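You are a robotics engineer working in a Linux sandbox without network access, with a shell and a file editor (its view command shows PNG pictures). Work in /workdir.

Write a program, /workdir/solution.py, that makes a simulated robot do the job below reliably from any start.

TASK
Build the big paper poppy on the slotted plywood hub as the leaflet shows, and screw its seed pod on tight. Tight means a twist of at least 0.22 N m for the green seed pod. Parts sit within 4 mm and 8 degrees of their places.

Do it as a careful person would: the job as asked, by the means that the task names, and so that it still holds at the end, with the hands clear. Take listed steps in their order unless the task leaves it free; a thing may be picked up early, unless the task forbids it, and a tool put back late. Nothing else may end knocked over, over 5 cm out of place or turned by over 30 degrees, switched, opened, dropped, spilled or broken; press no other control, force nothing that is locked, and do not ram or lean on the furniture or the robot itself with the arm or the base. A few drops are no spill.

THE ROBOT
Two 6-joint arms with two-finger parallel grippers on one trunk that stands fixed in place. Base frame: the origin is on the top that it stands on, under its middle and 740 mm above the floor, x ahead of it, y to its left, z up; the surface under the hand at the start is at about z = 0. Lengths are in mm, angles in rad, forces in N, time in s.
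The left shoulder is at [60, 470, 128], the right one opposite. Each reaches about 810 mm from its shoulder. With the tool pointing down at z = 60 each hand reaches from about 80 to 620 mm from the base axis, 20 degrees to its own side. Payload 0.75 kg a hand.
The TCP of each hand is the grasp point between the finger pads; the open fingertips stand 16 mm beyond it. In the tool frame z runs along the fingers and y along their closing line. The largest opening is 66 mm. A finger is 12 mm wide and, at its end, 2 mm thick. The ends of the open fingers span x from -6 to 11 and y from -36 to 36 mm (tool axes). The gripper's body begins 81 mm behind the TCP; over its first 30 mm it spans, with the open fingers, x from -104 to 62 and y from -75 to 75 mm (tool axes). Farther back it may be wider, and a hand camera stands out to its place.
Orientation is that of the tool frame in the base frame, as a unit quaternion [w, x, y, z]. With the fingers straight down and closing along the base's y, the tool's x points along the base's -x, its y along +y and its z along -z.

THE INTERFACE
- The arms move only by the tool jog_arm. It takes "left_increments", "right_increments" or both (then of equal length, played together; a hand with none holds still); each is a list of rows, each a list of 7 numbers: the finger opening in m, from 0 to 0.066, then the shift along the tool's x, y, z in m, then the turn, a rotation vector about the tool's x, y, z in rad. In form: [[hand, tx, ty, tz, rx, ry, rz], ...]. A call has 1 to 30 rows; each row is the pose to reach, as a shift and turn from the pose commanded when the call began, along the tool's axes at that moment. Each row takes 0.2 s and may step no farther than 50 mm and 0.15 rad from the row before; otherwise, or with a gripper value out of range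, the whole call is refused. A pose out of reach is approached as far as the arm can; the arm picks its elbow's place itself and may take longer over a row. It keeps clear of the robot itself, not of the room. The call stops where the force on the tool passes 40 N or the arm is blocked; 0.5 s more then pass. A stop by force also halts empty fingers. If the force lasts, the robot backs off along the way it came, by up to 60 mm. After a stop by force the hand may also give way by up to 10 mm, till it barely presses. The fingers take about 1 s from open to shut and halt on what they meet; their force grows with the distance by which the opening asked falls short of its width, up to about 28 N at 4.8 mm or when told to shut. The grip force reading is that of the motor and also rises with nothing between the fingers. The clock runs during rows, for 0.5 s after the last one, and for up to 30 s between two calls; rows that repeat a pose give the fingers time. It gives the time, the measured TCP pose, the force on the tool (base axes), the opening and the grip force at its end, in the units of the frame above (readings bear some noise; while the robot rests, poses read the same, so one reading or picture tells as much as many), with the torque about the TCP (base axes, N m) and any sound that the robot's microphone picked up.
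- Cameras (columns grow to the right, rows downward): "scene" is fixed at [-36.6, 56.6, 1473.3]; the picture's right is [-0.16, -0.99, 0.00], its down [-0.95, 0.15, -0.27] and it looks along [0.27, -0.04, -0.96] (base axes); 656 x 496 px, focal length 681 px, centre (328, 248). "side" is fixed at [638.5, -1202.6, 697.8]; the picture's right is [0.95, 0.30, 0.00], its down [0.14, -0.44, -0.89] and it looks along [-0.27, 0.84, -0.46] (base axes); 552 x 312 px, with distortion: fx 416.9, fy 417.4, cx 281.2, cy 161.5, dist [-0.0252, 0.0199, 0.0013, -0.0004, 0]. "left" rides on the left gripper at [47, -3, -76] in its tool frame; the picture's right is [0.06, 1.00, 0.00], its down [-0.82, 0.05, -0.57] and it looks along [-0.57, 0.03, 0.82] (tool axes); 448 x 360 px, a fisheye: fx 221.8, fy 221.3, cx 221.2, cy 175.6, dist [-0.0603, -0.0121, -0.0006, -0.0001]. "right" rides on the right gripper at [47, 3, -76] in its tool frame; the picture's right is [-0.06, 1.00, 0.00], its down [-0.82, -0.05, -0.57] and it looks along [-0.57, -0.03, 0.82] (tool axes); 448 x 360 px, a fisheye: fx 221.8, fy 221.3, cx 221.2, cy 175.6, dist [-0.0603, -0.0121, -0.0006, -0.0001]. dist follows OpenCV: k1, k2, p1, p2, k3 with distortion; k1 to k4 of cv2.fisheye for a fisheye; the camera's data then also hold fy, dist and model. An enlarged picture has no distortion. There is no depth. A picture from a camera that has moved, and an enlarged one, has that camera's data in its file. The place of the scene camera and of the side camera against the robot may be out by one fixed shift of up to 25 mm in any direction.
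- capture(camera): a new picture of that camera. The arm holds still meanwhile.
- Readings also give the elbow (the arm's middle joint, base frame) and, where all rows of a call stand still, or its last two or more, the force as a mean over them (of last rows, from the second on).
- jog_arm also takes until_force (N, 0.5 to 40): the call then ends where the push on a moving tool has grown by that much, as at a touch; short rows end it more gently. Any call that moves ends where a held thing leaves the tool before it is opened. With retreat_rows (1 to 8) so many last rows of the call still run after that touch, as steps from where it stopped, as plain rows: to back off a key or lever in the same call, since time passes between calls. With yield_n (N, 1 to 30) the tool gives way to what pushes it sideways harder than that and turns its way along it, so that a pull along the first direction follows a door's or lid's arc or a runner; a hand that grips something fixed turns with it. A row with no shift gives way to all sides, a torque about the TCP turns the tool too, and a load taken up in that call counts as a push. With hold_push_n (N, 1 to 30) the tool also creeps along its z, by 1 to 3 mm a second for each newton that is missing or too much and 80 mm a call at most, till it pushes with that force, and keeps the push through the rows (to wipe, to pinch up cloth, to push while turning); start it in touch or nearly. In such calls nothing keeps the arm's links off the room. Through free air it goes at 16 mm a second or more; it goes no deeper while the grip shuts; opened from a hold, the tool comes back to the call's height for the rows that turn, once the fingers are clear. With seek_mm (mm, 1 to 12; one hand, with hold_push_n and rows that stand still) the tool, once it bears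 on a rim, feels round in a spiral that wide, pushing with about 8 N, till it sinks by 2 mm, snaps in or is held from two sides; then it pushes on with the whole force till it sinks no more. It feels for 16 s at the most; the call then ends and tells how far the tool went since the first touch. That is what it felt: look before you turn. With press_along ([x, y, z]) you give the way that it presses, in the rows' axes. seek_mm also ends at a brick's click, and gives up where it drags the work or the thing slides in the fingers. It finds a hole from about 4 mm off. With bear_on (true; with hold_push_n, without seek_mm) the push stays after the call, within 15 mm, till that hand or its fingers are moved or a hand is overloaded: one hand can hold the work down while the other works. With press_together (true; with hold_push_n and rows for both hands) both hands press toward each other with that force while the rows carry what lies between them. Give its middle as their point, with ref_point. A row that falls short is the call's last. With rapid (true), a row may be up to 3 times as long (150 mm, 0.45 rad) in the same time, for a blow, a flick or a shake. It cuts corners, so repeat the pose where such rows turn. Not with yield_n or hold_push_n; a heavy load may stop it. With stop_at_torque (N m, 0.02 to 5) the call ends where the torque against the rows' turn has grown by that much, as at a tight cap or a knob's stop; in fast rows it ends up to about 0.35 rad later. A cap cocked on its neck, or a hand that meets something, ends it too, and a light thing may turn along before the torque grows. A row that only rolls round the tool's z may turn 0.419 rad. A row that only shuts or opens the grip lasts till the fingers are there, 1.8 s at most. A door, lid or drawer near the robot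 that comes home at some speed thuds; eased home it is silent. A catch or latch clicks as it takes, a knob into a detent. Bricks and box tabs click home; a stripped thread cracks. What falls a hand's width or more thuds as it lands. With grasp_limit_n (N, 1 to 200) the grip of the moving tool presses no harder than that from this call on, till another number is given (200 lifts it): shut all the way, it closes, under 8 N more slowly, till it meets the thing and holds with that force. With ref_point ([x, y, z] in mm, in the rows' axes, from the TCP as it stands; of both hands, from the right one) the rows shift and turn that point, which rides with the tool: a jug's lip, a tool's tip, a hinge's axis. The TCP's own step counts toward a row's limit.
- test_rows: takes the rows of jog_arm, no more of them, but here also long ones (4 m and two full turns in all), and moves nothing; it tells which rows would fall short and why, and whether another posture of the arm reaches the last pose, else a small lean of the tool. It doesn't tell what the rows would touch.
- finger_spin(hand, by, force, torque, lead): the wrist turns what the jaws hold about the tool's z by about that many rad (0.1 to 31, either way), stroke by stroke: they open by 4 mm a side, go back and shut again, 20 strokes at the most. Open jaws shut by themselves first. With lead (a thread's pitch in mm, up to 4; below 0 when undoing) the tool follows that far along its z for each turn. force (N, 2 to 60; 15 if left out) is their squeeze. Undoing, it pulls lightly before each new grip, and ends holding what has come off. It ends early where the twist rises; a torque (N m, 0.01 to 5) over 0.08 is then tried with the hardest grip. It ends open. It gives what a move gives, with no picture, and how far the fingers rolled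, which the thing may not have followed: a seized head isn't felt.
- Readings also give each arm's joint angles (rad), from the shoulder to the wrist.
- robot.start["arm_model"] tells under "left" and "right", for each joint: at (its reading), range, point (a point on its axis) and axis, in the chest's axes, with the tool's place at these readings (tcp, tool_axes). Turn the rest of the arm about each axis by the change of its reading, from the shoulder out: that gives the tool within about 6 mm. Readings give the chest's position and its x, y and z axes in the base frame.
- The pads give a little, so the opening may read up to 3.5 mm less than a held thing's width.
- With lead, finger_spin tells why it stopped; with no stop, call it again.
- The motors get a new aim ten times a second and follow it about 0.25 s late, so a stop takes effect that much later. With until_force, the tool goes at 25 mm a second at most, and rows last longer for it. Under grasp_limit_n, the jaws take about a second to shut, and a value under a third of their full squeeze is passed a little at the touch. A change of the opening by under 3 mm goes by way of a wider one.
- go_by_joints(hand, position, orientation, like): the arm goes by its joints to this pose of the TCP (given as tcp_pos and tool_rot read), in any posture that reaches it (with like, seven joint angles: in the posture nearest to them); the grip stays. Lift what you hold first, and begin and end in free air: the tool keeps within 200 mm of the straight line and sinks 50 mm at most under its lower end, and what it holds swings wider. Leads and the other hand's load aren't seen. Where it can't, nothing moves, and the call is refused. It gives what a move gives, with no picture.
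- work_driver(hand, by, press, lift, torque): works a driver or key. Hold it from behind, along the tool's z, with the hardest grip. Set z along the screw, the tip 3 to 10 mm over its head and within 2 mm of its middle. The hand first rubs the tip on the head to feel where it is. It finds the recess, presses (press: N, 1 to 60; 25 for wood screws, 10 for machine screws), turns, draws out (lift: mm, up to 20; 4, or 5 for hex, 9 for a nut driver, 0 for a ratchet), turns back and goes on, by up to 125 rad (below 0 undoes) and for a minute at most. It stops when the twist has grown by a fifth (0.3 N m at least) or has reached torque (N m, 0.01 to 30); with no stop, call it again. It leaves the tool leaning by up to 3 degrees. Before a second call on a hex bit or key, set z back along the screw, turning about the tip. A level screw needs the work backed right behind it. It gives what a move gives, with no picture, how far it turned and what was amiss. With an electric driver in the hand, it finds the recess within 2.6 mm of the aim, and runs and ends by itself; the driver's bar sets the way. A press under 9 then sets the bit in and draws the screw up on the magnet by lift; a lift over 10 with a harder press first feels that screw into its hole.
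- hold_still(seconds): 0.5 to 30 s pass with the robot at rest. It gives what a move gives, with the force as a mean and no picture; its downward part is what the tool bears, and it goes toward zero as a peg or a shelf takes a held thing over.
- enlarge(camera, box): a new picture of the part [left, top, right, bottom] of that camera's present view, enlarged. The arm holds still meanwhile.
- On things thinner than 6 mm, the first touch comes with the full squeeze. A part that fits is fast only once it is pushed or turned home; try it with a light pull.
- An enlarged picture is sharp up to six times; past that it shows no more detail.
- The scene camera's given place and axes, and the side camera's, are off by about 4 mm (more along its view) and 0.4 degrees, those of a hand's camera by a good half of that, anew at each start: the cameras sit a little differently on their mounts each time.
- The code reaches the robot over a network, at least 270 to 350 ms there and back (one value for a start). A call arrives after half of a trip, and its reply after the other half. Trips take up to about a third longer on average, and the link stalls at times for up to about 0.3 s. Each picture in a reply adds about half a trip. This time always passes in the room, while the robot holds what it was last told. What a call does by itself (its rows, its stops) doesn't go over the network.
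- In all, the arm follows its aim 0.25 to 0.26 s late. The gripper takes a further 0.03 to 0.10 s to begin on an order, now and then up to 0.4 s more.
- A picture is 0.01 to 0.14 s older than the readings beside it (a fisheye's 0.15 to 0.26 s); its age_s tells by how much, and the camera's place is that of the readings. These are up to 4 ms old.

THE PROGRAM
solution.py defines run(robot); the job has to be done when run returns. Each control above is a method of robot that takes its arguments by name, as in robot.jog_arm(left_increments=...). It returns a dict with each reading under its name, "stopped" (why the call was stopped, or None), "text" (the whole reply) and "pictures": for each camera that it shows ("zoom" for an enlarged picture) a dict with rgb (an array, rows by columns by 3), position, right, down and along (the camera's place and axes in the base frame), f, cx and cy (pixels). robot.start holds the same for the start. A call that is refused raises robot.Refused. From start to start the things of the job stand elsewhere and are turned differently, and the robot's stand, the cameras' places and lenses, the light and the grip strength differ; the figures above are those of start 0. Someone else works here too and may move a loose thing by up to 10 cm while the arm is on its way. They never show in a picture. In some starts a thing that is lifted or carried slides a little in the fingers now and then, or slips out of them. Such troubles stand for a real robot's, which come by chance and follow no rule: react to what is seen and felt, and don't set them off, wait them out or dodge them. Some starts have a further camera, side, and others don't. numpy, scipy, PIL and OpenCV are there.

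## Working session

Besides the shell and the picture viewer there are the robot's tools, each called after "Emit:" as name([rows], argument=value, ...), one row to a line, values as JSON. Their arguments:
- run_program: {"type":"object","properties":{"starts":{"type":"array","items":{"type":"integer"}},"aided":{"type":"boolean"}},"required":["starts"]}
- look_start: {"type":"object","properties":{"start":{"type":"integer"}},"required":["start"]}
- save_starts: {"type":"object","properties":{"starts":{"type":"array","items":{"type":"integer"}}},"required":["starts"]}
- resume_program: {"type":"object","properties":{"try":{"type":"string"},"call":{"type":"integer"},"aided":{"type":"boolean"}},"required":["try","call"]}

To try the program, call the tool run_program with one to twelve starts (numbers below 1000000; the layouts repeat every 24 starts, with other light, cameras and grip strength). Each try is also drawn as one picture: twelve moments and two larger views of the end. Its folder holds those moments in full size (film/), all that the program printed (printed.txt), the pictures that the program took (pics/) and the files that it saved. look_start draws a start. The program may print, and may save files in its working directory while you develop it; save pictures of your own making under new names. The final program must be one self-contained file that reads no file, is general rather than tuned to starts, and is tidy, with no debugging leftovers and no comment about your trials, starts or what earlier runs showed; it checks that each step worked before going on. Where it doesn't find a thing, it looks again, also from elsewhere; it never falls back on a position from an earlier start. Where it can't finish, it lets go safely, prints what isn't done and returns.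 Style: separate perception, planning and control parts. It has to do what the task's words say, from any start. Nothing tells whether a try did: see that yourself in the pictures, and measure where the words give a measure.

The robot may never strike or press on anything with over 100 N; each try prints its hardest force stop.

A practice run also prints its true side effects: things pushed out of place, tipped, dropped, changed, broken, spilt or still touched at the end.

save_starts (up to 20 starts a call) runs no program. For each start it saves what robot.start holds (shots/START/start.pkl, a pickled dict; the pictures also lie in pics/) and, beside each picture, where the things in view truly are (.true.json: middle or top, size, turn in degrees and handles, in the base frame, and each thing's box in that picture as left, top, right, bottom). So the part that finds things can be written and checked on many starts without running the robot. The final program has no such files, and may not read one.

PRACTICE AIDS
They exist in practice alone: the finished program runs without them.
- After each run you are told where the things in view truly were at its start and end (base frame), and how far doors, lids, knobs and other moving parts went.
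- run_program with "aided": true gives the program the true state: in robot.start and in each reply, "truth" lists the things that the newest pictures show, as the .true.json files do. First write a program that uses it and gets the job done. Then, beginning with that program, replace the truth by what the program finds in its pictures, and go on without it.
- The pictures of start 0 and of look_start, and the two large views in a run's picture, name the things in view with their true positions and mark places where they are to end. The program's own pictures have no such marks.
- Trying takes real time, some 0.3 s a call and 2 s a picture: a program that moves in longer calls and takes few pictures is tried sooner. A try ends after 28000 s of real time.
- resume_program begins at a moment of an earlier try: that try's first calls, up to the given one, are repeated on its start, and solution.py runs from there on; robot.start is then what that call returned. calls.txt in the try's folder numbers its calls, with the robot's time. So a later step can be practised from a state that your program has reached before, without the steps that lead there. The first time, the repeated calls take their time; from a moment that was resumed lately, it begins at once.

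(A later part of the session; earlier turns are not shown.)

```bash
cd /workdir/dev; cat src/10_base.py
```

```text
"""Build the paper poppy: four large petals, four small petals, the stamen ring, the seed pod.

The file has five parts: geometry, perception, planning, control and the job itself.
Lengths are in mm and angles in rad; a pose is a 4 x 4 matrix in the robot's base frame.
"""
from collections import namedtuple
from dataclasses import dataclass

import cv2
import numpy as np
from scipy.interpolate import CubicSpline
from scipy.optimize import least_squares
from scipy.spatial import cKDTree
from scipy.spatial.transform import Rotation

# ======================================================================================
# Geometry: poses, the parts' shapes and the arms' kinematics
# ======================================================================================

DEG = np.pi / 180
UP = np.array([0.0, 0.0, 1.0])
SIDES = ("left", "right")


def rot_x(angle):
    c, s = np.cos(angle), np.sin(angle)
    return np.array([[1, 0, 0], [0, c, -s], [0, s, c]])


def rot_y(angle):
    c, s = np.cos(angle), np.sin(angle)
    return np.array([[c, 0, s], [0, 1, 0], [-s, 0, c]])


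def rot_z(angle):
    c, s = np.cos(angle), np.sin(angle)
    return np.array([[c, -s, 0], [s, c, 0], [0, 0, 1]])


def turn_matrix(vector):
    return cv2.Rodrigues(np.asarray(vector, float))[0]


def turn_vector(matrix):
    return Rotation.from_matrix(matrix[:3, :3]).as_rotvec()


def frame(rotation=None, position=(0, 0, 0)):
    pose = np.eye(4)
    if rotation is not None:
        pose[:3, :3] = rotation
    pose[:3, 3] = position
    return pose


def shift(x=0.0, y=0.0, z=0.0):
    return frame(None, (x, y, z))


def inverse(pose):
    return frame(pose[:3, :3].T, -pose[:3, :3].T @ pose[:3, 3])


def carry(pose, points):
    """Points given in a pose's own axes, expressed in the axes that the pose is given in."""
    return np.asarray(points, float) @ pose[:3, :3].T + pose[:3, 3]


def nudge(step):
    """The pose for six small numbers: a rotation vector, then a shift."""
    return frame(turn_matrix(step[:3]), step[3:])


def difference(pose, other):
    """The nudge, in the axes of pose, that leads from pose to other."""
    between = inverse(pose) @ other
    return np.r_[turn_vector(between), between[:3, 3]]


def distance(pose, other):
    return float(np.linalg.norm(pose[:3, 3] - other[:3, 3]))


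def heading(pose):
    return float(np.arctan2(pose[1, 0], pose[0, 0]))


def tilt(pose):
    return float(np.arccos(np.clip(pose[2, 2], -1, 1)))


def wrap(angle, period=2 * np.pi):
    return (angle + period / 2) % period - period / 2


def unit(vectors):
    return vectors / np.maximum(np.linalg.norm(vectors, axis=-1, keepdims=True), 1e-9)


def circle(radius, height, count=24):
    angles = np.arange(count) * 2 * np.pi / count
    return np.c_[radius * np.cos(angles), radius * np.sin(angles), np.full(count, float(height))]


def block(low, high, pitch=1e9):
    """A grid of points that fills a box, its corners included."""
    axes = [np.linspace(a, b, int((b - a) / pitch) + 2) if b > a else [a] for a, b in zip(low, high)]
    return np.stack(np.meshgrid(*axes, indexing="ij"), -1).reshape(-1, 3).astype(float)


DOWN = rot_y(np.pi)  # the tool's axes with the fingers straight down

# The hub's frame lies in the middle of its underside, with x toward an outer slot.
HUB_RADIUS, HUB_TOP = 68.0, 20.0
BOSS_RADIUS, BOSS_TOP = 12.0, 38.0
STUD_RADIUS, STUD_TOP = 4.0, 60.0
SLOT_HALF, SLOT_FLOOR = np.array([6.3, 8.3]), 4.0
SLOTS = [frame(rot_z(k * np.pi / 4)) @ shift(x=28.0 if k % 2 else 52.0, z=SLOT_FLOOR) for k in range(8)]
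SLOTS_FOR = {"large": (0, 2, 4, 6), "small": (1, 3, 5, 7)}

# A petal's frame lies in the middle of its peg's foot, with x toward the blade.
PEG_HALF, PEG_HEIGHT, PEG_BEVEL = np.array([6.0, 8.0]), 33.0, 0.7
PEG_CORNERS = block((*-PEG_HALF, 0), (*PEG_HALF, PEG_HEIGHT))

# The ring's and the pod's frames lie in the middle of their undersides.
RING_RADIUS, RING_PLATE = 29.0, 3.0
RING_CORE, RING_TOP, RING_HOLE = 17.3, 12.0, 4.6
POD_RADIUS, POD_TOP = 17.0, 30.0
POD_PROFILE = ((15.0, 0.0), (15.0, 12.0), (16.4, 16.0), (17.0, 21.0), (16.4, 26.0), (14.5, 29.5))

BOARD_SIZES, BOARD_TOP, SOCKET_TOP = ((222.0, 196.0), (188.0, 178.0)), 12.0, 27.0


class Blade:
    """A petal's paper blade, given by its side edge (root to corner) and half of its far rim."""

    def __init__(self, side, rim, rest_pitch):
        side, rim, mirror = np.array(side), np.array(rim), np.array([1, -1, 1])
        self.side = CubicSpline(np.linspace(0, 1, len(side)), side)
        across = np.r_[side[-1:], rim, rim[-2::-1] * mirror, side[-1:] * mirror]
        self.rim = CubicSpline(np.linspace(0, 1, len(across)), across)
        self.root, self.tip, self.rest_pitch = side[0] * (1, 0, 1), rim[-1], rest_pitch
        self.border = self.contour(0.0)
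        self.coloured = self.contour(0.27)

    def contour(self, start):
        """The closed edge of the blade from a share of its length outward."""
        side = self.side(np.linspace(start, 1, 12))
        return np.r_[side, self.rim(np.linspace(0, 1, 12))[1:-1], side[::-1] * (1, -1, 1)]

    def spine(self, along):
        return self.root + np.multiply.outer(along, self.tip - self.root)

    def surface(self):
        rows = []
        for along in np.linspace(0.04, 1, 14):
            edge, middle = self.side(along), self.spine(along)
            across = np.linspace(-1, 1, int(edge[1] / 4) + 2)
            rows.append(middle + np.c_[across ** 2, across, across ** 2] * (edge - middle))
        return np.concatenate(rows)

    def lying(self, x, y, yaw):
        """The pose of a petal that lies on the table."""
        return frame(rot_z(yaw) @ rot_y(self.rest_pitch), (x, y, PEG_HALF[0] * np.sin(self.rest_pitch)))


BLADES = {
    "large": Blade([(6.0, 8.1, 19.0), (16.3, 16.9, 23.9), (25.2, 28.1, 27.7), (33.5, 39.5, 31.1),
                    (41.5, 50.6, 34.8), (49.7, 60.8, 38.7), (58.9, 68.9, 43.2), (68.7, 71.0, 48.7),
                    (77.8, 70.9, 55.6)],
                   [(95.1, 51.1, 50.7), (107.1, 27.5, 45.7), (110.7, 0.0, 45.1)], 22 * DEG),
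    "small": Blade([(6.0, 8.3, 19.3), (13.8, 13.7, 27.7), (21.5, 21.8, 35.1), (28.6, 30.2, 41.9),
                    (35.1, 38.6, 49.3), (42.0, 45.9, 57.0), (48.9, 50.8, 65.9), (56.2, 51.7, 76.2),
                    (63.8, 52.0, 86.6)],
                   [(78.2, 36.8, 82.1), (86.2, 18.9, 78.6), (88.6, 0.0, 77.0)], 41 * DEG),
}

FINGER_TIP, PAD_X, WIDE_OPEN = 16.0, 3.0, 66.0
HAND_BOXES = np.array([((-24, -76, -100), (24, 76, -70)),      # the rail
                       ((20, -12, -96), (63, 12, -72)),        # the fisheye camera
                       ((-45, -30, -230), (30, 30, -100)),     # the wrist
                       ((-114, -28, -142), (-45, 28, -94))],   # the camera behind the hand
                      float)


def finger_hull(opening, sign):
    """The corners of one finger, in the tool's axes."""
    sections = ((FINGER_TIP, -2.0, 8.4, 0.0, 2.0), (-42.0, -24.0, 24.0, 5.0, 29.0), (-72.0, -24.0, 24.0, 5.0, 29.0))
    return np.array([(x, sign * (opening / 2 + y), z) for z, x0, x1, y0, y1 in sections
                     for x in (x0, x1) for y in (y0, y1)])


class Kinematics:
    """One arm: waist, shoulder, elbow and a three-axis wrist. Angles are signed as on the right arm."""

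    def __init__(self, model, chest):
        points = np.array(model["point"])
        self.shoulder = points[1] + chest
        self.upper = np.linalg.norm(points[3] - points[1])
        self.fore = np.linalg.norm(points[5] - points[3])
        self.hand = np.linalg.norm(np.array(model["tcp"]) - points[5])
        self.crank = np.arccos((points[3, 2] - points[1, 2]) / self.upper) - model["at"][1]
        self.low, self.high = np.delete(np.array(model["range"]), 2, 0).T

    def joints_at(self, angles):
        """The places of the shoulder, the elbow and the wrist."""
        outward = np.array([np.cos(angles[0]), np.sin(angles[0]), 0])
        first, second = angles[1] + self.crank, angles[1] + angles[2]
        elbow = self.shoulder + self.upper * (np.sin(first) * outward + np.cos(first) * UP)
        return self.shoulder, elbow, elbow + self.fore * (np.sin(second) * outward + np.cos(second) * UP)

    def forward(self, angles):
        axes = (rot_z(angles[0]) @ rot_y(angles[1] + angles[2]) @ rot_z(angles[3])
                @ rot_y(angles[4]) @ rot_z(angles[5]))
        return frame(axes, self.joints_at(angles)[2] + self.hand * axes[:, 2])

    def backward(self, pose):
        """The elbow-up angles for a pose; the arm is stretched out toward one that is too far."""
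        wrist = pose[:3, 3] - self.hand * pose[:3, 2] - self.shoulder
        waist, out = np.arctan2(wrist[1], wrist[0]), np.hypot(wrist[0], wrist[1])
        cosine = (wrist @ wrist - self.upper ** 2 - self.fore ** 2) / (2 * self.upper * self.fore)
        bend = np.arccos(np.clip(cosine, -1, 1))
        first = np.arctan2(out, wrist[2]) - np.arctan2(self.fore * np.sin(bend), self.upper + self.fore * cosine)
        rest = (rot_z(waist) @ rot_y(first + bend)).T @ pose[:3, :3]
        return np.array([waist, first - self.crank, bend + self.crank, np.arctan2(rest[1, 2], rest[0, 2]),
                         np.arccos(np.clip(rest[2, 2], -1, 1)), np.arctan2(rest[2, 1], -rest[2, 0])])

    def slack(self, angles):
        """How far the angles are from a joint's limit, a stretched elbow or a stretched wrist."""
        return min((angles - self.low).min(), (self.high - angles).min(),
                   angles[2] - self.crank - 0.15, angles[4] - 0.4)
```

```bash
cd /workdir/dev; cat src/20_vision.py
```

```text
# ======================================================================================
# Perception: pictures, outlines of the parts, finding them, and the rig's calibration
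# ======================================================================================

def camera_pose(picture):
    left, _, right = np.linalg.svd(np.c_[picture["right"], picture["down"], picture["along"]])
    return frame(left @ right, picture["position"])


class View:
    """A picture together with the best estimate of its camera's pose."""

    def __init__(self, picture, pose, angles=None):
        self.rgb = cv2.GaussianBlur(np.asarray(picture["rgb"], np.float32), (0, 0), 0.6)
        self.size = np.array(self.rgb.shape[1::-1])
        self.focal = np.array([picture["f"], picture.get("fy", picture["f"])], float)
        self.centre = np.array([picture["cx"], picture["cy"]], float) - 0.5
        self.fisheye = np.array(picture["dist"], float) if picture.get("model") == "fisheye" else None
        self.pose, self.angles = pose, angles
        self.covered = np.zeros(self.rgb.shape[:2], np.uint8)

    def project(self, points):
        local = (np.asarray(points, float) - self.pose[:3, 3]) @ self.pose[:3, :3]
        if self.fisheye is None:
            return self.centre + self.focal * local[..., :2] / np.maximum(local[..., 2:], 1.0)
        radius = np.maximum(np.linalg.norm(local[..., :2], axis=-1, keepdims=True), 1e-9)
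        angle = np.minimum(np.arctan2(radius, local[..., 2:]), 1.6)
        bent = angle * (1 + sum(k * angle ** (2 * n + 2) for n, k in enumerate(self.fisheye)))
        return self.centre + self.focal * local[..., :2] * bent / radius

    def scale(self, point):
        """Pixels per mm at a point."""
        return self.focal[0] / np.linalg.norm(point - self.pose[:3, 3])

    def colours(self, pixels, image=None):
        pixels = np.asarray(pixels, np.float32)
        return cv2.remap(self.rgb if image is None else image, pixels[..., 0], pixels[..., 1],
                         cv2.INTER_LINEAR, borderMode=cv2.BORDER_REPLICATE)

    def shows(self, pixels, covered=None):
        inside = ((pixels >= 2) & (pixels <= self.size - 3)).all(-1)
        at = np.clip(np.rint(pixels), 0, self.size - 1).astype(int)
        return inside & ((self.covered if covered is None else covered)[at[..., 1], at[..., 0]] == 0)

    def paint(self, mask, points, convex=True, grow=0):
        """Fill the projected outline of some points into a mask."""
        pixels = np.clip(np.rint(self.project(points)), -8000, 8000).astype(np.int32)
        polygon = cv2.convexHull(pixels) if convex else pixels
        cv2.fillPoly(mask, [polygon], 1)
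        if grow >= 1:
            cv2.polylines(mask, [polygon], True, 1, int(2 * grow) + 1)
        return mask

    def cover(self, points, convex=True, margin=1.0):
        """Note that something stands in the way here."""
        self.paint(self.covered, points, convex, margin * self.scale(np.mean(points, 0)))


# An outline is a set of marks on a part's edges. Each has a place, the edge's direction, a direction
# into the part, the feature that is higher inside than outside, and how exactly the shape is known.
Marks = namedtuple("Marks", "points along inward feature spread")
Fit = namedtuple("Fit", "pose share count spread")
DARK, RED, WOOD, LIGHT, GREEN = range(5)


def features(rgb):
    red, green, blue = rgb[..., 0], rgb[..., 1], rgb[..., 2]
    return np.stack([-np.maximum(red, green), red - green, red - blue, (red + green + blue) / 3,
                     1.5 * (green - np.maximum(red, blue))], -1)


def marks(points, along, inward, feature, spread, keep=slice(None)):
    count = len(points)
    whole = (points, np.broadcast_to(along, (count, 3)), np.broadcast_to(inward, (count, 3)),
             np.broadcast_to(feature, count), np.broadcast_to(spread, count))
    return Marks(*(column[keep] for column in whole))


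def joined(parts):
    return Marks(*(np.concatenate(column) for column in zip(*parts)))


def circle_marks(radius, height, feature, spread, count=48, hole=False, keep=None):
    points = circle(radius, height, count)
    outward = circle(1.0, 0.0, count)
    return marks(points, np.cross(UP, outward), outward if hole else -outward, feature, spread,
                 slice(None) if keep is None else keep(points, outward))


def inside_polygon(points, polygon):
    a, b = polygon[:, None], np.roll(polygon, 1, 0)[:, None]
    spans = (a[..., 1] > points[:, 1]) != (b[..., 1] > points[:, 1])
    crossing = a[..., 0] + (points[:, 1] - a[..., 1]) * (b[..., 0] - a[..., 0]) / (b[..., 1] - a[..., 1] + 1e-12)
    return (spans & (points[:, 0] < crossing)).sum(0) % 2 == 1


def seen_from(eye, points):
    """Points as an eye sees them that looks at the frame's origin."""
    ahead = unit(-eye)
    right = unit(np.cross(ahead, (0.13, 0.99, 0.05) if abs(ahead[1]) < 0.8 else (0.99, 0.13, 0.05)))
    rays = points - eye
    return np.c_[rays @ right, rays @ np.cross(ahead, right)] / np.maximum(rays @ ahead, 1.0)[:, None]


def peg_marks(eye):
    """The silhouette of the peg, a box with rounded edges."""
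    middle, half = np.array([0, 0, PEG_HEIGHT / 2]), np.r_[PEG_HALF, PEG_HEIGHT / 2] - PEG_BEVEL
    axes, parts = np.eye(3), []
    for run, one, two in ((0, 1, 2), (1, 0, 2), (2, 0, 1)):
        for first, second in ((1, 1), (1, -1), (-1, 1), (-1, -1)):
            foot = middle + first * half[one] * axes[one] + second * half[two] * axes[two]
            if (first * (eye - foot)[one] > 0) != (second * (eye - foot)[two] > 0):
                outward = unit(np.cross(axes[run], eye - foot))
                outward *= np.sign(outward @ (first * axes[one] + second * axes[two]))
                steps = np.linspace(-0.88, 0.88, int(half[run] * 1.2)) * half[run]
                parts.append(marks(foot + PEG_BEVEL * outward + np.outer(steps, axes[run]),
                                   axes[run], -outward, DARK, 0.08))
    return joined(parts)


def petal_outline(kind):
    blade = BLADES[kind]
    along = np.r_[np.linspace(0.05, 0.19, 6), np.linspace(0.32, 0.97, 18)]
    edge, run = blade.side(along), unit(blade.side(along, 1))
    inward = unit((blade.spine(along) - edge) * (1.6, 1, 1.6))
    sides = [marks(edge * flip, run * flip, inward * flip, np.where(along < 0.25, DARK, RED), 0.45)
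             for flip in ((1, 1, 1), (1, -1, 1))]
    across = np.linspace(0.03, 0.97, 24)
    rim = marks(blade.rim(across), unit(blade.rim(across, 1)), unit(blade.root - blade.rim(across)), RED, 2.0)
    paper = joined(sides + [rim])

    def outline(eye):
        peg = peg_marks(eye)
        corners = cv2.convexHull(seen_from(eye, PEG_CORNERS * (1.2, 1.15, 1)).astype(np.float32))[:, 0]
        clear_peg = ~inside_polygon(seen_from(eye, peg.points - peg.inward), seen_from(eye, blade.border))
        clear_paper = ~inside_polygon(seen_from(eye, paper.points), corners)
        return joined([marks(*peg, clear_peg), marks(*paper, clear_paper)])
    return outline


def slot_marks(slot):
    steps, parts = np.linspace(-0.8, 0.8, 7), []
    for run, across in ((0, 1), (1, 0)):
        for sign in (1, -1):
            points = np.full((len(steps), 3), HUB_TOP - SLOT_FLOOR)
            points[:, run], points[:, across] = steps * SLOT_HALF[run], sign * SLOT_HALF[across]
            parts.append(marks(carry(slot, points), slot[:3, run], -sign * slot[:3, across], DARK, 0.06))
    return joined(parts)


def hub_outline(empty):
    """The edges of the empty slots and the silhouette of the disc."""
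    slots = [slot_marks(SLOTS[k]) for k in empty]

    def outline(eye):
        def faces_eye(points, outward):
            return ((eye - points) * outward).sum(1) > 0
        return joined(slots + [circle_marks(HUB_RADIUS, HUB_TOP, WOOD, 0.25, 90, keep=lambda *a: ~faces_eye(*a)),
                               circle_marks(HUB_RADIUS, 0.2, WOOD, 0.4, 90, keep=faces_eye)])
    return outline


def ring_outline(eye):
    def near_side(points, outward):
        return (unit((eye - points) * (1, 1, 0)) * outward).sum(1) * np.linalg.norm(eye[:2]) > 0.2 * eye[2]
    return joined([circle_marks(RING_HOLE, RING_TOP, LIGHT, 0.1, 32, hole=True),
                   circle_marks(RING_CORE, RING_TOP, LIGHT, 0.15, 64),
                   circle_marks(RING_RADIUS, 0.0, DARK, 0.2, 90, keep=near_side)])


def pod_outline(eye):
    rings = joined([circle_marks(radius, height, GREEN, 0.25, 72) for radius, height in POD_PROFILE])
    hull = cv2.convexHull(seen_from(eye, rings.points).astype(np.float32) * 1000, returnPoints=False)[:, 0]
    return marks(*rings, hull)


def fingertip_outline(opening):
    front, back, outer, inner = np.array([(8.4, 0, 16), (-1.9, 0, 16), (12.0, 10, -4), (-8.7, 1.8, -4)]) + (0, opening / 2, 0)
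    parts = [marks((first + np.outer(np.linspace(0.12, 0.9, count), last - first)) * flip,
                   unit(last - first) * flip, np.multiply(inward, flip), DARK, 0.15)
             for first, last, count, inward in ((front, outer, 12, (-1, 0, -0.3)), (front, back, 4, (0, 1, -0.3)),
                                                (back, inner, 12, (0, 1, 0)))
             for flip in ((1, 1, 1), (1, -1, 1))]
    return lambda eye: joined(parts)


OUTLINES = {"large": petal_outline("large"), "small": petal_outline("small"), "ring": ring_outline, "pod": pod_outline}


def edges_near(view, pose, outline, reach):
    """Look along each mark's normal, up to reach mm either way, for the edge that belongs to it.

    Gives, for the marks in view, the edge's offset and the mark's spread in pixels, whether an edge
    was found at all, and how the offset changes with a nudge of the pose.
    """
    every = outline(carry(inverse(pose), view.pose[:3, 3]))
    mark = marks(*every, view.shows(view.project(carry(pose, every.points))))
    if len(mark.points) < 8:
        return None
    places = carry(pose, mark.points)
    pixels = view.project(places)
    slopes = np.stack([view.project(places + 0.1 * pose[:3, axis]) - pixels for axis in range(3)], -1) * 10
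    along = unit(np.einsum("nij,nj->ni", slopes, mark.along))
    normal = along[:, ::-1] * (1, -1)
    normal *= np.where(np.einsum("ni,nij,nj->n", normal, slopes, mark.inward) > 0, -1, 1)[:, None]
    pull = np.einsum("ni,nij->nj", normal, slopes)
    scale = np.linalg.norm(pull, axis=1)
    spread = np.hypot(0.3, mark.spread * scale)
    step = np.maximum(np.maximum(reach * scale, 2.2 * spread), 3.0) / 12
    width = np.maximum(step, 0.8)
    offsets = np.arange(-12, 13) * step[:, None]
    drop = 0
    for aside in (-1.0, 0.0, 1.0):
        line = (pixels + aside * width[:, None] * along)[:, None] + offsets[..., None] * normal[:, None]
        gap = (width[:, None] * normal)[:, None]
        change = features(view.colours(line - gap)) - features(view.colours(line + gap))
        drop = drop + np.take_along_axis(change, mark.feature[:, None, None], 2)[..., 0] / 3
    best = (drop * np.exp(-0.5 * (np.arange(-12, 13) / 11) ** 2))[:, 1:-1].argmax(1) + 1
    rows = np.arange(len(best))
    before, peak, after = drop[rows, best - 1], drop[rows, best], drop[rows, best + 1]
    fine = np.clip(0.5 * (after - before) / np.maximum(2 * peak - before - after, 1e-3), -1, 1)
    found = peak > np.where(mark.feature == LIGHT, 3.0, 7.0)
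    return (best - 12 + fine) * step, spread, found, np.c_[np.cross(mark.points, pull), pull], scale


def align(view, outline, pose, doubt, reaches, anchor=None):
    """Pull an outline onto a picture's edges.

    doubt gives how far the true pose may lie from anchor: three turns and three shifts in the part's
    own axes, or the matrix that weighs them.
    """
    anchor = pose if anchor is None else anchor
    prior = np.diag(1 / np.square(doubt)) if np.ndim(doubt) == 1 else doubt
    for reach in reaches:
        edges = edges_near(view, pose, outline, reach)
        if edges is None:
            return Fit(pose, 0.0, 0, np.full(6, np.inf))
        offset, spread, found, rates, scale = edges
        loose = np.hypot(spread, max(reach - reaches[-1], 0) * scale / 3)
        drift, step = difference(anchor, pose), np.zeros(6)
        for softness in (3.0, 2.0, 1.5, 1.5):
            weight = found / (1 + ((offset - rates @ step) / (softness * loose)) ** 2) ** 2 / loose ** 2
            firmness = rates.T @ (rates * weight[:, None]) + prior
            step = np.linalg.solve(firmness, rates.T @ (weight * offset) - prior @ drift)
        pose = pose @ nudge(step)
    agrees = found & (np.abs(offset - rates @ step) < 2.2 * spread)
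    return Fit(pose, float(agrees.mean()), int(agrees.sum()), np.sqrt(np.diag(np.linalg.inv(firmness))))


class Chart:
    """A view redrawn as a map of a level plane; rows run along y and columns along x."""

    def __init__(self, view, low, high, height, pitch):
        self.low, self.pitch = np.array(low, float), pitch
        x, y = np.meshgrid(np.arange(low[0], high[0], pitch), np.arange(low[1], high[1], pitch))
        self.points = np.dstack([x, y, np.full_like(x, height, dtype=float)])
        pixels = view.project(self.points)
        self.rgb, self.seen = view.colours(pixels), view.shows(pixels)

    def cell(self, points):
        return (np.asarray(points)[..., :2] - self.low) / self.pitch

    def place(self, cells):
        return self.low + np.asarray(cells) * self.pitch


def stencil(radius, pitch, shapes):
    """A square template with (polygon in mm, value) pairs painted on it in turn."""
    half = int(radius / pitch)
    image = np.zeros((2 * half + 1, 2 * half + 1), np.float32)
    for polygon, value in shapes:
        cv2.fillPoly(image, [np.rint((polygon[:, :2] / pitch + half) * 8).astype(np.int32)], value, shift=3)
    return image


def response(image, template):
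    return cv2.filter2D(image.astype(np.float32), -1, template, borderType=cv2.BORDER_CONSTANT)


def rectangle(half_x, half_y):
    return np.array([(half_x, half_y, 0), (-half_x, half_y, 0), (-half_x, -half_y, 0), (half_x, -half_y, 0)])


Colours = namedtuple("Colours", "table wood large small dark green yellow white")


def classify(rgb):
    """Masks of the materials, by hue, saturation and brightness."""
    hue, saturation, value = cv2.split(cv2.cvtColor(np.ascontiguousarray(rgb, np.float32) / 255, cv2.COLOR_RGB2HSV))
    hue = (hue + 60) % 360 - 60
    table = (hue > 125) & (hue < 215) & (saturation > 0.1)
    level = np.median(value[table]) if table.sum() > 200 else 0.65
    paper = (hue > -25) & (hue < 27) & (saturation > 0.45) & (value > 0.55 * level)
    return Colours(table=table & (value > 0.3 * level),
                   wood=(hue >= 27) & (hue < 66) & (saturation > 0.17) & (value > 0.7 * level),
                   large=paper & (hue < 7.5), small=paper & (hue >= 7.5),
                   dark=(value < 0.68 * level) & (saturation < 0.3) & ~table,
                   green=(hue >= 66) & (hue < 115) & (saturation > 0.25) & (value > 0.5 * level),
                   yellow=(hue > 38) & (hue < 66) & (saturation > 0.4) & (value > 0.5 * level),
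                   white=(saturation < 0.2) & (value > 1.1 * level) & ~table)


def search_hub(view, low, high, empty=range(8)):
    """The most likely pose of the hub within a rectangle of the table, by its pattern of slots."""
    pitch = 1.5
    chart = Chart(view, np.array(low) - 80, np.array(high) + 80, HUB_TOP, pitch)
    colours = classify(chart.rgb)
    red = chart.rgb[..., 0]
    around = cv2.morphologyEx(red, cv2.MORPH_CLOSE, np.ones((17, 17), np.uint8))
    holes = (red < 0.8 * around) & ~colours.table & chart.seen
    disc = stencil(80, pitch, [(circle(78, 0, 48), -1.0), (circle(HUB_RADIUS, 0, 48), 0.6), (circle(40, 0), 0.3)])
    roundness = response(np.where(chart.seen, colours.wood * 1.0 - colours.table, 0), disc / np.abs(disc).sum())
    best = (-np.inf, None)
    for yaw in np.arange(0, 360 if 0 < len(empty) < 8 else 90, 5) * DEG:
        slots = [frame(rot_z(yaw)) @ SLOTS[k] for k in empty]
        pattern = stencil(70, pitch, [(carry(slot, rectangle(*(SLOT_HALF + 3))), -1.0) for slot in slots]
                          + [(carry(slot, rectangle(*(SLOT_HALF - 0.5))), 1.0) for slot in slots])
        score = roundness + response(holes, pattern / max((pattern > 0).sum(), 1))
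        _, top, _, cell = cv2.minMaxLoc(score)
        if top > best[0]:
            best = (top, frame(rot_z(yaw), (*chart.place(cell), 0)))
    return best[1]


class Rig:
    """What the readings leave out: each joint's zero error and each camera's error on its mount."""

    JOINT_DOUBT = np.array([1.5, 1.0, 1.0, 3.0, 2.0, 4.0]) * DEG
    MOUNT_DOUBT = np.array([0.25 * DEG] * 3 + [2.2, 2.2, 4.0])
    SIGHT_DOUBT = np.array([0.15 * DEG] * 3 + [0.4] * 3)

    def __init__(self, start):
        chest = np.array(start["chest position"], float)
        self.arms = {side: Kinematics(start["arm_model"][side], chest) for side in SIDES}
        self.mounts = {side: inverse(self.arms[side].forward(read_angles(start, side))) @ camera_pose(start["pictures"][side])
                       for side in SIDES}
        self.joint_errors = {side: np.zeros(6) for side in SIDES}
        self.mount_errors = {side: np.zeros(6) for side in SIDES}
        self.scene_shift = np.zeros(3)
        self.sightings, self.fingertips = [], {}
        for side in SIDES:
            self.sight_fingertips(side, start["pictures"][side], start[side + "_opening"])

    def sight_fingertips(self, side, picture, opening):
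        """Find a camera's error on its mount from where the fingertips are in its picture."""
        view = View(picture, self.mounts[side])
        fit = align(view, fingertip_outline(opening), np.eye(4), [0.2 * DEG] * 3 + [4, 3, 5], (8, 6, 4, 3, 2, 1, 0.5, 0.5))
        if fit.share > 0.8:
            self.fingertips[side] = inverse(view.pose) @ fit.pose
            self.mount_errors[side] = difference(self.mounts[side], inverse(self.fingertips[side]))

    def tool(self, side, angles):
        """Where the tool truly is when the joints read these angles."""
        return self.arms[side].forward(angles + self.joint_errors[side])

    def angles_for(self, side, pose):
        """What the joints read when the tool is truly at this pose."""
        return self.arms[side].backward(pose) - self.joint_errors[side]

    def mount(self, side):
        return self.mounts[side] @ nudge(self.mount_errors[side])

    def view(self, camera, picture):
        if camera not in SIDES:
            return View(picture, shift(*self.scene_shift) @ camera_pose(picture))
        angles = self.arms[camera].backward(camera_pose(picture) @ inverse(self.mounts[camera]))
        return View(picture, self.tool(camera, angles) @ self.mount(camera), angles)

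    def add_sighting(self, side, view, fit):
        self.sightings.append((side, view.angles, inverse(view.pose) @ fit.pose, np.hypot(2 * fit.spread, self.SIGHT_DOUBT)))

    def calibrate(self, hub):
        """Fit the errors so that all sightings show one hub that lies flat on the table; gives its pose."""
        def adopt(values):
            for side, block_of_values in zip(SIDES, values[:24].reshape(2, 12)):
                self.joint_errors[side] = block_of_values[:6] * self.JOINT_DOUBT
                self.mount_errors[side] = block_of_values[6:] * self.MOUNT_DOUBT
            return frame(rot_z(heading(hub) + values[26] * DEG), (*(hub[:2, 3] + values[24:26]), 0))

        def misfit(values):
            pose = adopt(values)
            return np.concatenate([values[:24], values[24:] / 50] + [
                difference(pose, self.tool(side, angles) @ self.mount(side) @ seen) / doubt
                for side, angles, seen, doubt in self.sightings] + [
                carry(self.mount(side) @ seen, (PAD_X, 0, FINGER_TIP)) / 0.7 - np.divide((PAD_X, 0, FINGER_TIP), 0.7)
                for side, seen in self.fingertips.items()])
        return adopt(least_squares(misfit, np.zeros(27), loss="soft_l1", f_scale=2.5, max_nfev=30).x)


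def read_angles(reply, side):
    """The six joint angles of an arm; the left one mirrors the right one."""
    angles = np.delete(np.array(reply[side + "_joint angles"], float), 2)
    return angles * (-1, 1, 1, -1, 1, -1) if side == "left" else angles
```

```bash
cd /workdir/dev; cat src/40_control.py; cat dbg.py; cat xlib.py; cat build.sh
```

```text
# ======================================================================================
# Control: the arms and the cameras
# ======================================================================================

class Setback(Exception):
    """A step didn't work out; the job looks again and goes on from there."""


class Arm:
    """Moves one tool along true poses, against the friction and sag of its soft joints.

    A joint stands still while its lag (reading less command) is within band of centre. To move it,
    the command has to lead by band; the arm learns both from each move.
    """

    BAND = np.array([5.0, 13.0, 5.5, 1.5, 2.5, 5.0]) / 1000
    STILL = np.array([0.8, 1.2, 1.2, 1.5, 1.5, 3.0]) / 1000
    ROW_SHIFT, ROW_TURN = 46.0, 0.14

    def __init__(self, robot, rig, side):
        self.robot, self.rig, self.side, self.kin = robot, rig, side, rig.arms[side]
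        self.band, self.centre, self.sense = self.BAND.copy(), np.zeros(6), np.zeros(6)
        self.opening = WIDE_OPEN
        self.note(robot.start)
        self.command = self.angles.copy()

    def note(self, reply):
        self.reply = reply
        self.angles = read_angles(reply, self.side)
        self.force = np.array(reply[self.side + "_ft_force"], float)
        self.gap = float(reply[self.side + "_opening"])

    @property
    def pose(self):
        return self.rig.tool(self.side, self.angles)

    def rows(self, commands):
        back = inverse(self.kin.forward(self.command))
        steps = [back @ self.kin.forward(command) for command in commands]
        return np.array([np.r_[self.opening / 1000, step[:3, 3] / 1000, turn_vector(step)] for step in steps])

    def subdivide(self, commands):
        """Put in further commands wherever two lie more than a row apart."""
        result, last = [], self.command
        for command in commands:
            count = 1
            while not self.fits_rows([last + (command - last) * k / count for k in range(count + 1)]):
                count += 1 + count // 8
            result += [last + (command - last) * k / count for k in range(1, count + 1)]
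            last = command
        return result

    def fits_rows(self, commands):
        poses = [self.kin.forward(command) for command in commands]
        return all(distance(a, b) < self.ROW_SHIFT and np.trace(a[:3, :3].T @ b[:3, :3]) > 1 + 2 * np.cos(self.ROW_TURN)
                   for a, b in zip(poses, poses[1:]))

    def send(self, commands, **options):
        """Play joint commands as rows, in as few calls as may be; gives the reason of a stop, if any."""
        commands = self.subdivide(commands)
        while commands:
            rows = self.rows(commands[:30])
            fine = np.linalg.norm(np.diff(rows[:, 4:], axis=0), axis=1) < 0.149
            count = len(rows) if fine.all() else int(fine.argmin()) + 1
            self.note(self.robot.jog_arm(**{self.side + "_increments": rows[:count].tolist()}, **options))
            self.command, commands = commands[count - 1], commands[count:]
            if self.reply["stopped"]:
                self.command = self.angles - self.centre
                return self.reply["stopped"]
        return None

    def follow(self, targets, dwell=0, learn=True, **options):
        """Lead the joints through the given readings."""
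        before, earlier_sense = self.angles, self.sense
        place, commands = before.copy(), []
        for target in targets:
            moves = np.abs(target - place) > self.STILL
            sense = np.sign(target - place) * moves
            place = np.where(moves, target, place)
            commands.append(place - self.centre + sense * self.band)
        stopped = self.send(commands + commands[-1:] * dwell, **options)
        if stopped or not learn:
            self.sense = np.zeros(6)
            return stopped
        lag = self.angles - self.command
        short = (targets[-1] - self.angles) * sense
        reverses = (sense * earlier_sense < 0) & (np.abs(targets[-1] - before) < 0.06)
        self.band = np.clip(self.band + 0.2 * short * reverses, 0.6 * self.BAND, 1.6 * self.BAND)
        trust = np.clip(np.abs(targets[-1] - before)[:3].max() / 0.1, 0.4, 1.0)
        found = np.where(sense != 0, lag + sense * self.band, np.clip(self.centre, lag - self.band, lag + self.band))
        self.centre = self.centre + trust * (found - self.centre)
        self.sense = np.where(sense != 0, sense, earlier_sense)
        return None

    def line(self, start, goal, step):
        """Readings along the straight line between two true poses."""
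        way = difference(start, goal)
        count = int(max(np.linalg.norm(way[3:]) / step, np.linalg.norm(way[:3]) / 0.12)) + 1
        return [self.rig.angles_for(self.side, start @ nudge(way * k / count)) for k in range(1, count + 1)]

    def glide(self, goal, step=25.0, **options):
        return self.follow(self.line(self.pose, goal, step), **options)

    def settle(self, goal, within, tries=4, lever=0.0):
        """Correct until the point that lies lever mm beyond the TCP is within (sideways, vertical) of its aim."""
        for _ in range(tries):
            miss = carry(goal, (0, 0, lever)) - carry(self.pose, (0, 0, lever))
            if np.linalg.norm(miss[:2]) < within[0] and abs(miss[2]) < within[1]:
                break
            self.glide(goal)

    def grip(self, opening, rows=1, **options):
        self.opening = float(np.clip(opening, 0, WIDE_OPEN))
        return self.send([self.angles - self.centre] * rows, **options)

    def resync(self):
        """Tell the robot the command outright, so that both agree on it."""
        pose = self.kin.forward(self.command)
        x, y, z, w = Rotation.from_matrix(pose[:3, :3]).as_quat().tolist()
        self.note(self.robot.go_by_joints(hand=self.side, position=pose[:3, 3].tolist(), orientation=[w, x, y, z],
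                                          like=list(self.reply[self.side + "_joint angles"])))


class Eyes:
    """Takes pictures and turns them into views."""

    def __init__(self, robot, rig):
        self.robot, self.rig = robot, rig

    def whole(self, camera):
        return self.rig.view(camera, self.robot.capture(camera=camera)["pictures"][camera])

    def close_up(self, camera, point, radius, tool=None):
        """An enlarged view of the ball of that radius round a point."""
        lens = self.rig.view(camera, self.robot.start["pictures"][camera])
        if tool is not None:
            lens.pose = tool @ self.rig.mount(camera)
        middle, half = lens.project(point), min(radius * lens.scale(point), lens.size.min() / 2 - 1)
        middle = np.clip(middle, half, lens.size - half)
        reply = self.robot.enlarge(camera=camera, box=np.r_[middle - half, middle + half].round(1).tolist())
        return self.rig.view(camera, reply["pictures"]["zoom"])

    def from_hand(self, arm, point, radius):
        view = self.close_up(arm.side, point, radius, arm.pose)
        tool = self.rig.tool(arm.side, view.angles)
        for sign in (1, -1):
            view.cover(carry(tool, finger_hull(arm.gap, sign)[:8]), margin=1.5)
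        return view


# ---------------------------------------------------------------- dev-only hooks
import pickle, time, os
from PIL import Image
np.set_printoptions(precision=2, suppress=True, linewidth=200)
_N = [0]
def draw(view, name, items=()):
    k = 2 if view.size[0] < 500 else 1
    im = np.clip(view.rgb, 0, 255).astype('u1').copy()
    edge = cv2.morphologyEx(view.covered, cv2.MORPH_GRADIENT, np.ones((2, 2))) > 0
    im[edge] = (0, 120, 255)
    im = cv2.resize(im, None, fx=k, fy=k, interpolation=cv2.INTER_CUBIC)
    for outline, pose, col in items:
        m = outline(carry(inverse(pose), view.pose[:3, 3])); u = view.project(carry(pose, m.points))
        for p in ((u[view.shows(u)] + .5) * k - .5): cv2.circle(im, (int(p[0] * 8), int(p[1] * 8)), 10, col, -1, cv2.LINE_AA, 3)
    Image.fromarray(im).save(f'{name}.jpg', quality=88)
def P(pose):
    return '[%.1f %.1f %.1f | yaw %.1f tilt %.1f]' % (*pose[:3, 3], heading(pose) / DEG, tilt(pose) / DEG)
def D(d): return '(%.1f %.1f %.1f deg, %.2f %.2f %.2f mm)' % (*(d[:3] / DEG), *d[3:])
def truth_things(reply):
    t = reply.get('truth'); return (t['things'] if isinstance(t, dict) else t) if t else []
def truth_pose(t):
    n = t['name']; c = np.array(t['centre']); yaw = t['yaw'] * DEG
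    if 'petal' in n and 'board' not in n:
        off = (52.5, 0, 28.5) if 'large' in n else (42.5, 0, 44.5)
        return frame(rot_z(yaw) @ rot_y(t['tilt'] * DEG), c) @ shift(*(-np.array(off)))
    return frame(rot_z(yaw), c - (0, 0, t['size'][2] / 2))
def go(arm,G): 
    a=arm.rig.angles_for(arm.side,G); assert arm.kin.slack(a)>0,(a,arm.kin.slack(a)); return arm.follow([a])
def look_pose(rig,s,target,spin,lean,dist):
    kin=rig.arms[s];d=target[:2]-kin.shoulder[:2];psi=np.arctan2(d[1],d[0]);best=None
    for l in np.arange(-0.9,0.5,0.05):
      for back in range(0,200,20):
        R=rot_z(psi)@rot_y(l)@rot_z(spin)@DOWN;G=frame(R,target-R@[0,0,dist]-back*np.array([np.cos(psi),np.sin(psi),0]))
        a=rig.angles_for(s,G)
        if kin.slack(a)<0.08: continue
        c=abs(l-lean)+back/200
        if best is None or c<best[0]: best=(c,G)
    return best[1]
def peg_grasp(lean,z=25.):
    return shift(z=z)@frame(rot_y(-lean)@DOWN)@shift(-PAD_X,0,-12)
def calib(rig,a,eyes,hub,views=((1.3,-.3,150),(-1.3,-.15,110),(0,-.45,130))):
    for k,(spin,lean,dist) in enumerate(views):
        go(a,look_pose(rig,a.side,hub[:3,3]+(0,0,20),spin,lean,dist));v=eyes.from_hand(a,hub[:3,3]+(0,0,20),95)
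        g=search_hub(v,hub[:2,3]-30,hub[:2,3]+30);g=g@frame(rot_z(round((heading(hub)-heading(g))/(np.pi/2))*np.pi/2))
        f=align(v,hub_outline(range(8)),g,[.1,.1,.1,10,10,15],(4,3,2,1,.5,.5));rig.add_sighting(a.side,v,f)
    return rig.calibrate(hub)
def save_state(name,rig,arms,**kw):
    st=dict(rig={k:v for k,v in rig.__dict__.items() if k!='arms'},arms={s:{k:v for k,v in a.__dict__.items() if k not in('robot','rig','kin')} for s,a in arms.items()},kw=kw,start=_START[0])
    for s in st['arms']: st['arms'][s]['reply']={k:v for k,v in st['arms'][s]['reply'].items() if k!='pictures'}
    pickle.dump(st,open(name+'.pkl','wb'))
class Proxy:
    def __init__(s,r,start): s._r=r;s.start=start
    def __getattr__(s,n): return getattr(s._r,n)
def load_state(robot,path):
    st=pickle.load(open(path,'rb'));robot=Proxy(robot,st['start']);_START[0]=st['start'];rig=Rig(robot.start);rig.__dict__.update(st['rig']);arms={s:Arm(robot,rig,s) for s in SIDES}
    for s in SIDES: arms[s].__dict__.update(st['arms'][s])
    return robot,rig,arms,Eyes(robot,rig),st['kw']
_START=[None]
def run(robot):
    _START[0]=robot.start
    try: main(robot)
    except Exception:
        import traceback;print(traceback.format_exc()[-900:])
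#!/bin/bash
# build.sh [extra files...]  -> ../solution.py
cd /workdir/dev; cat src/*.py "$@" > ../solution.py; python3 -m py_compile ../solution.py && wc -l ../solution.py; date
```

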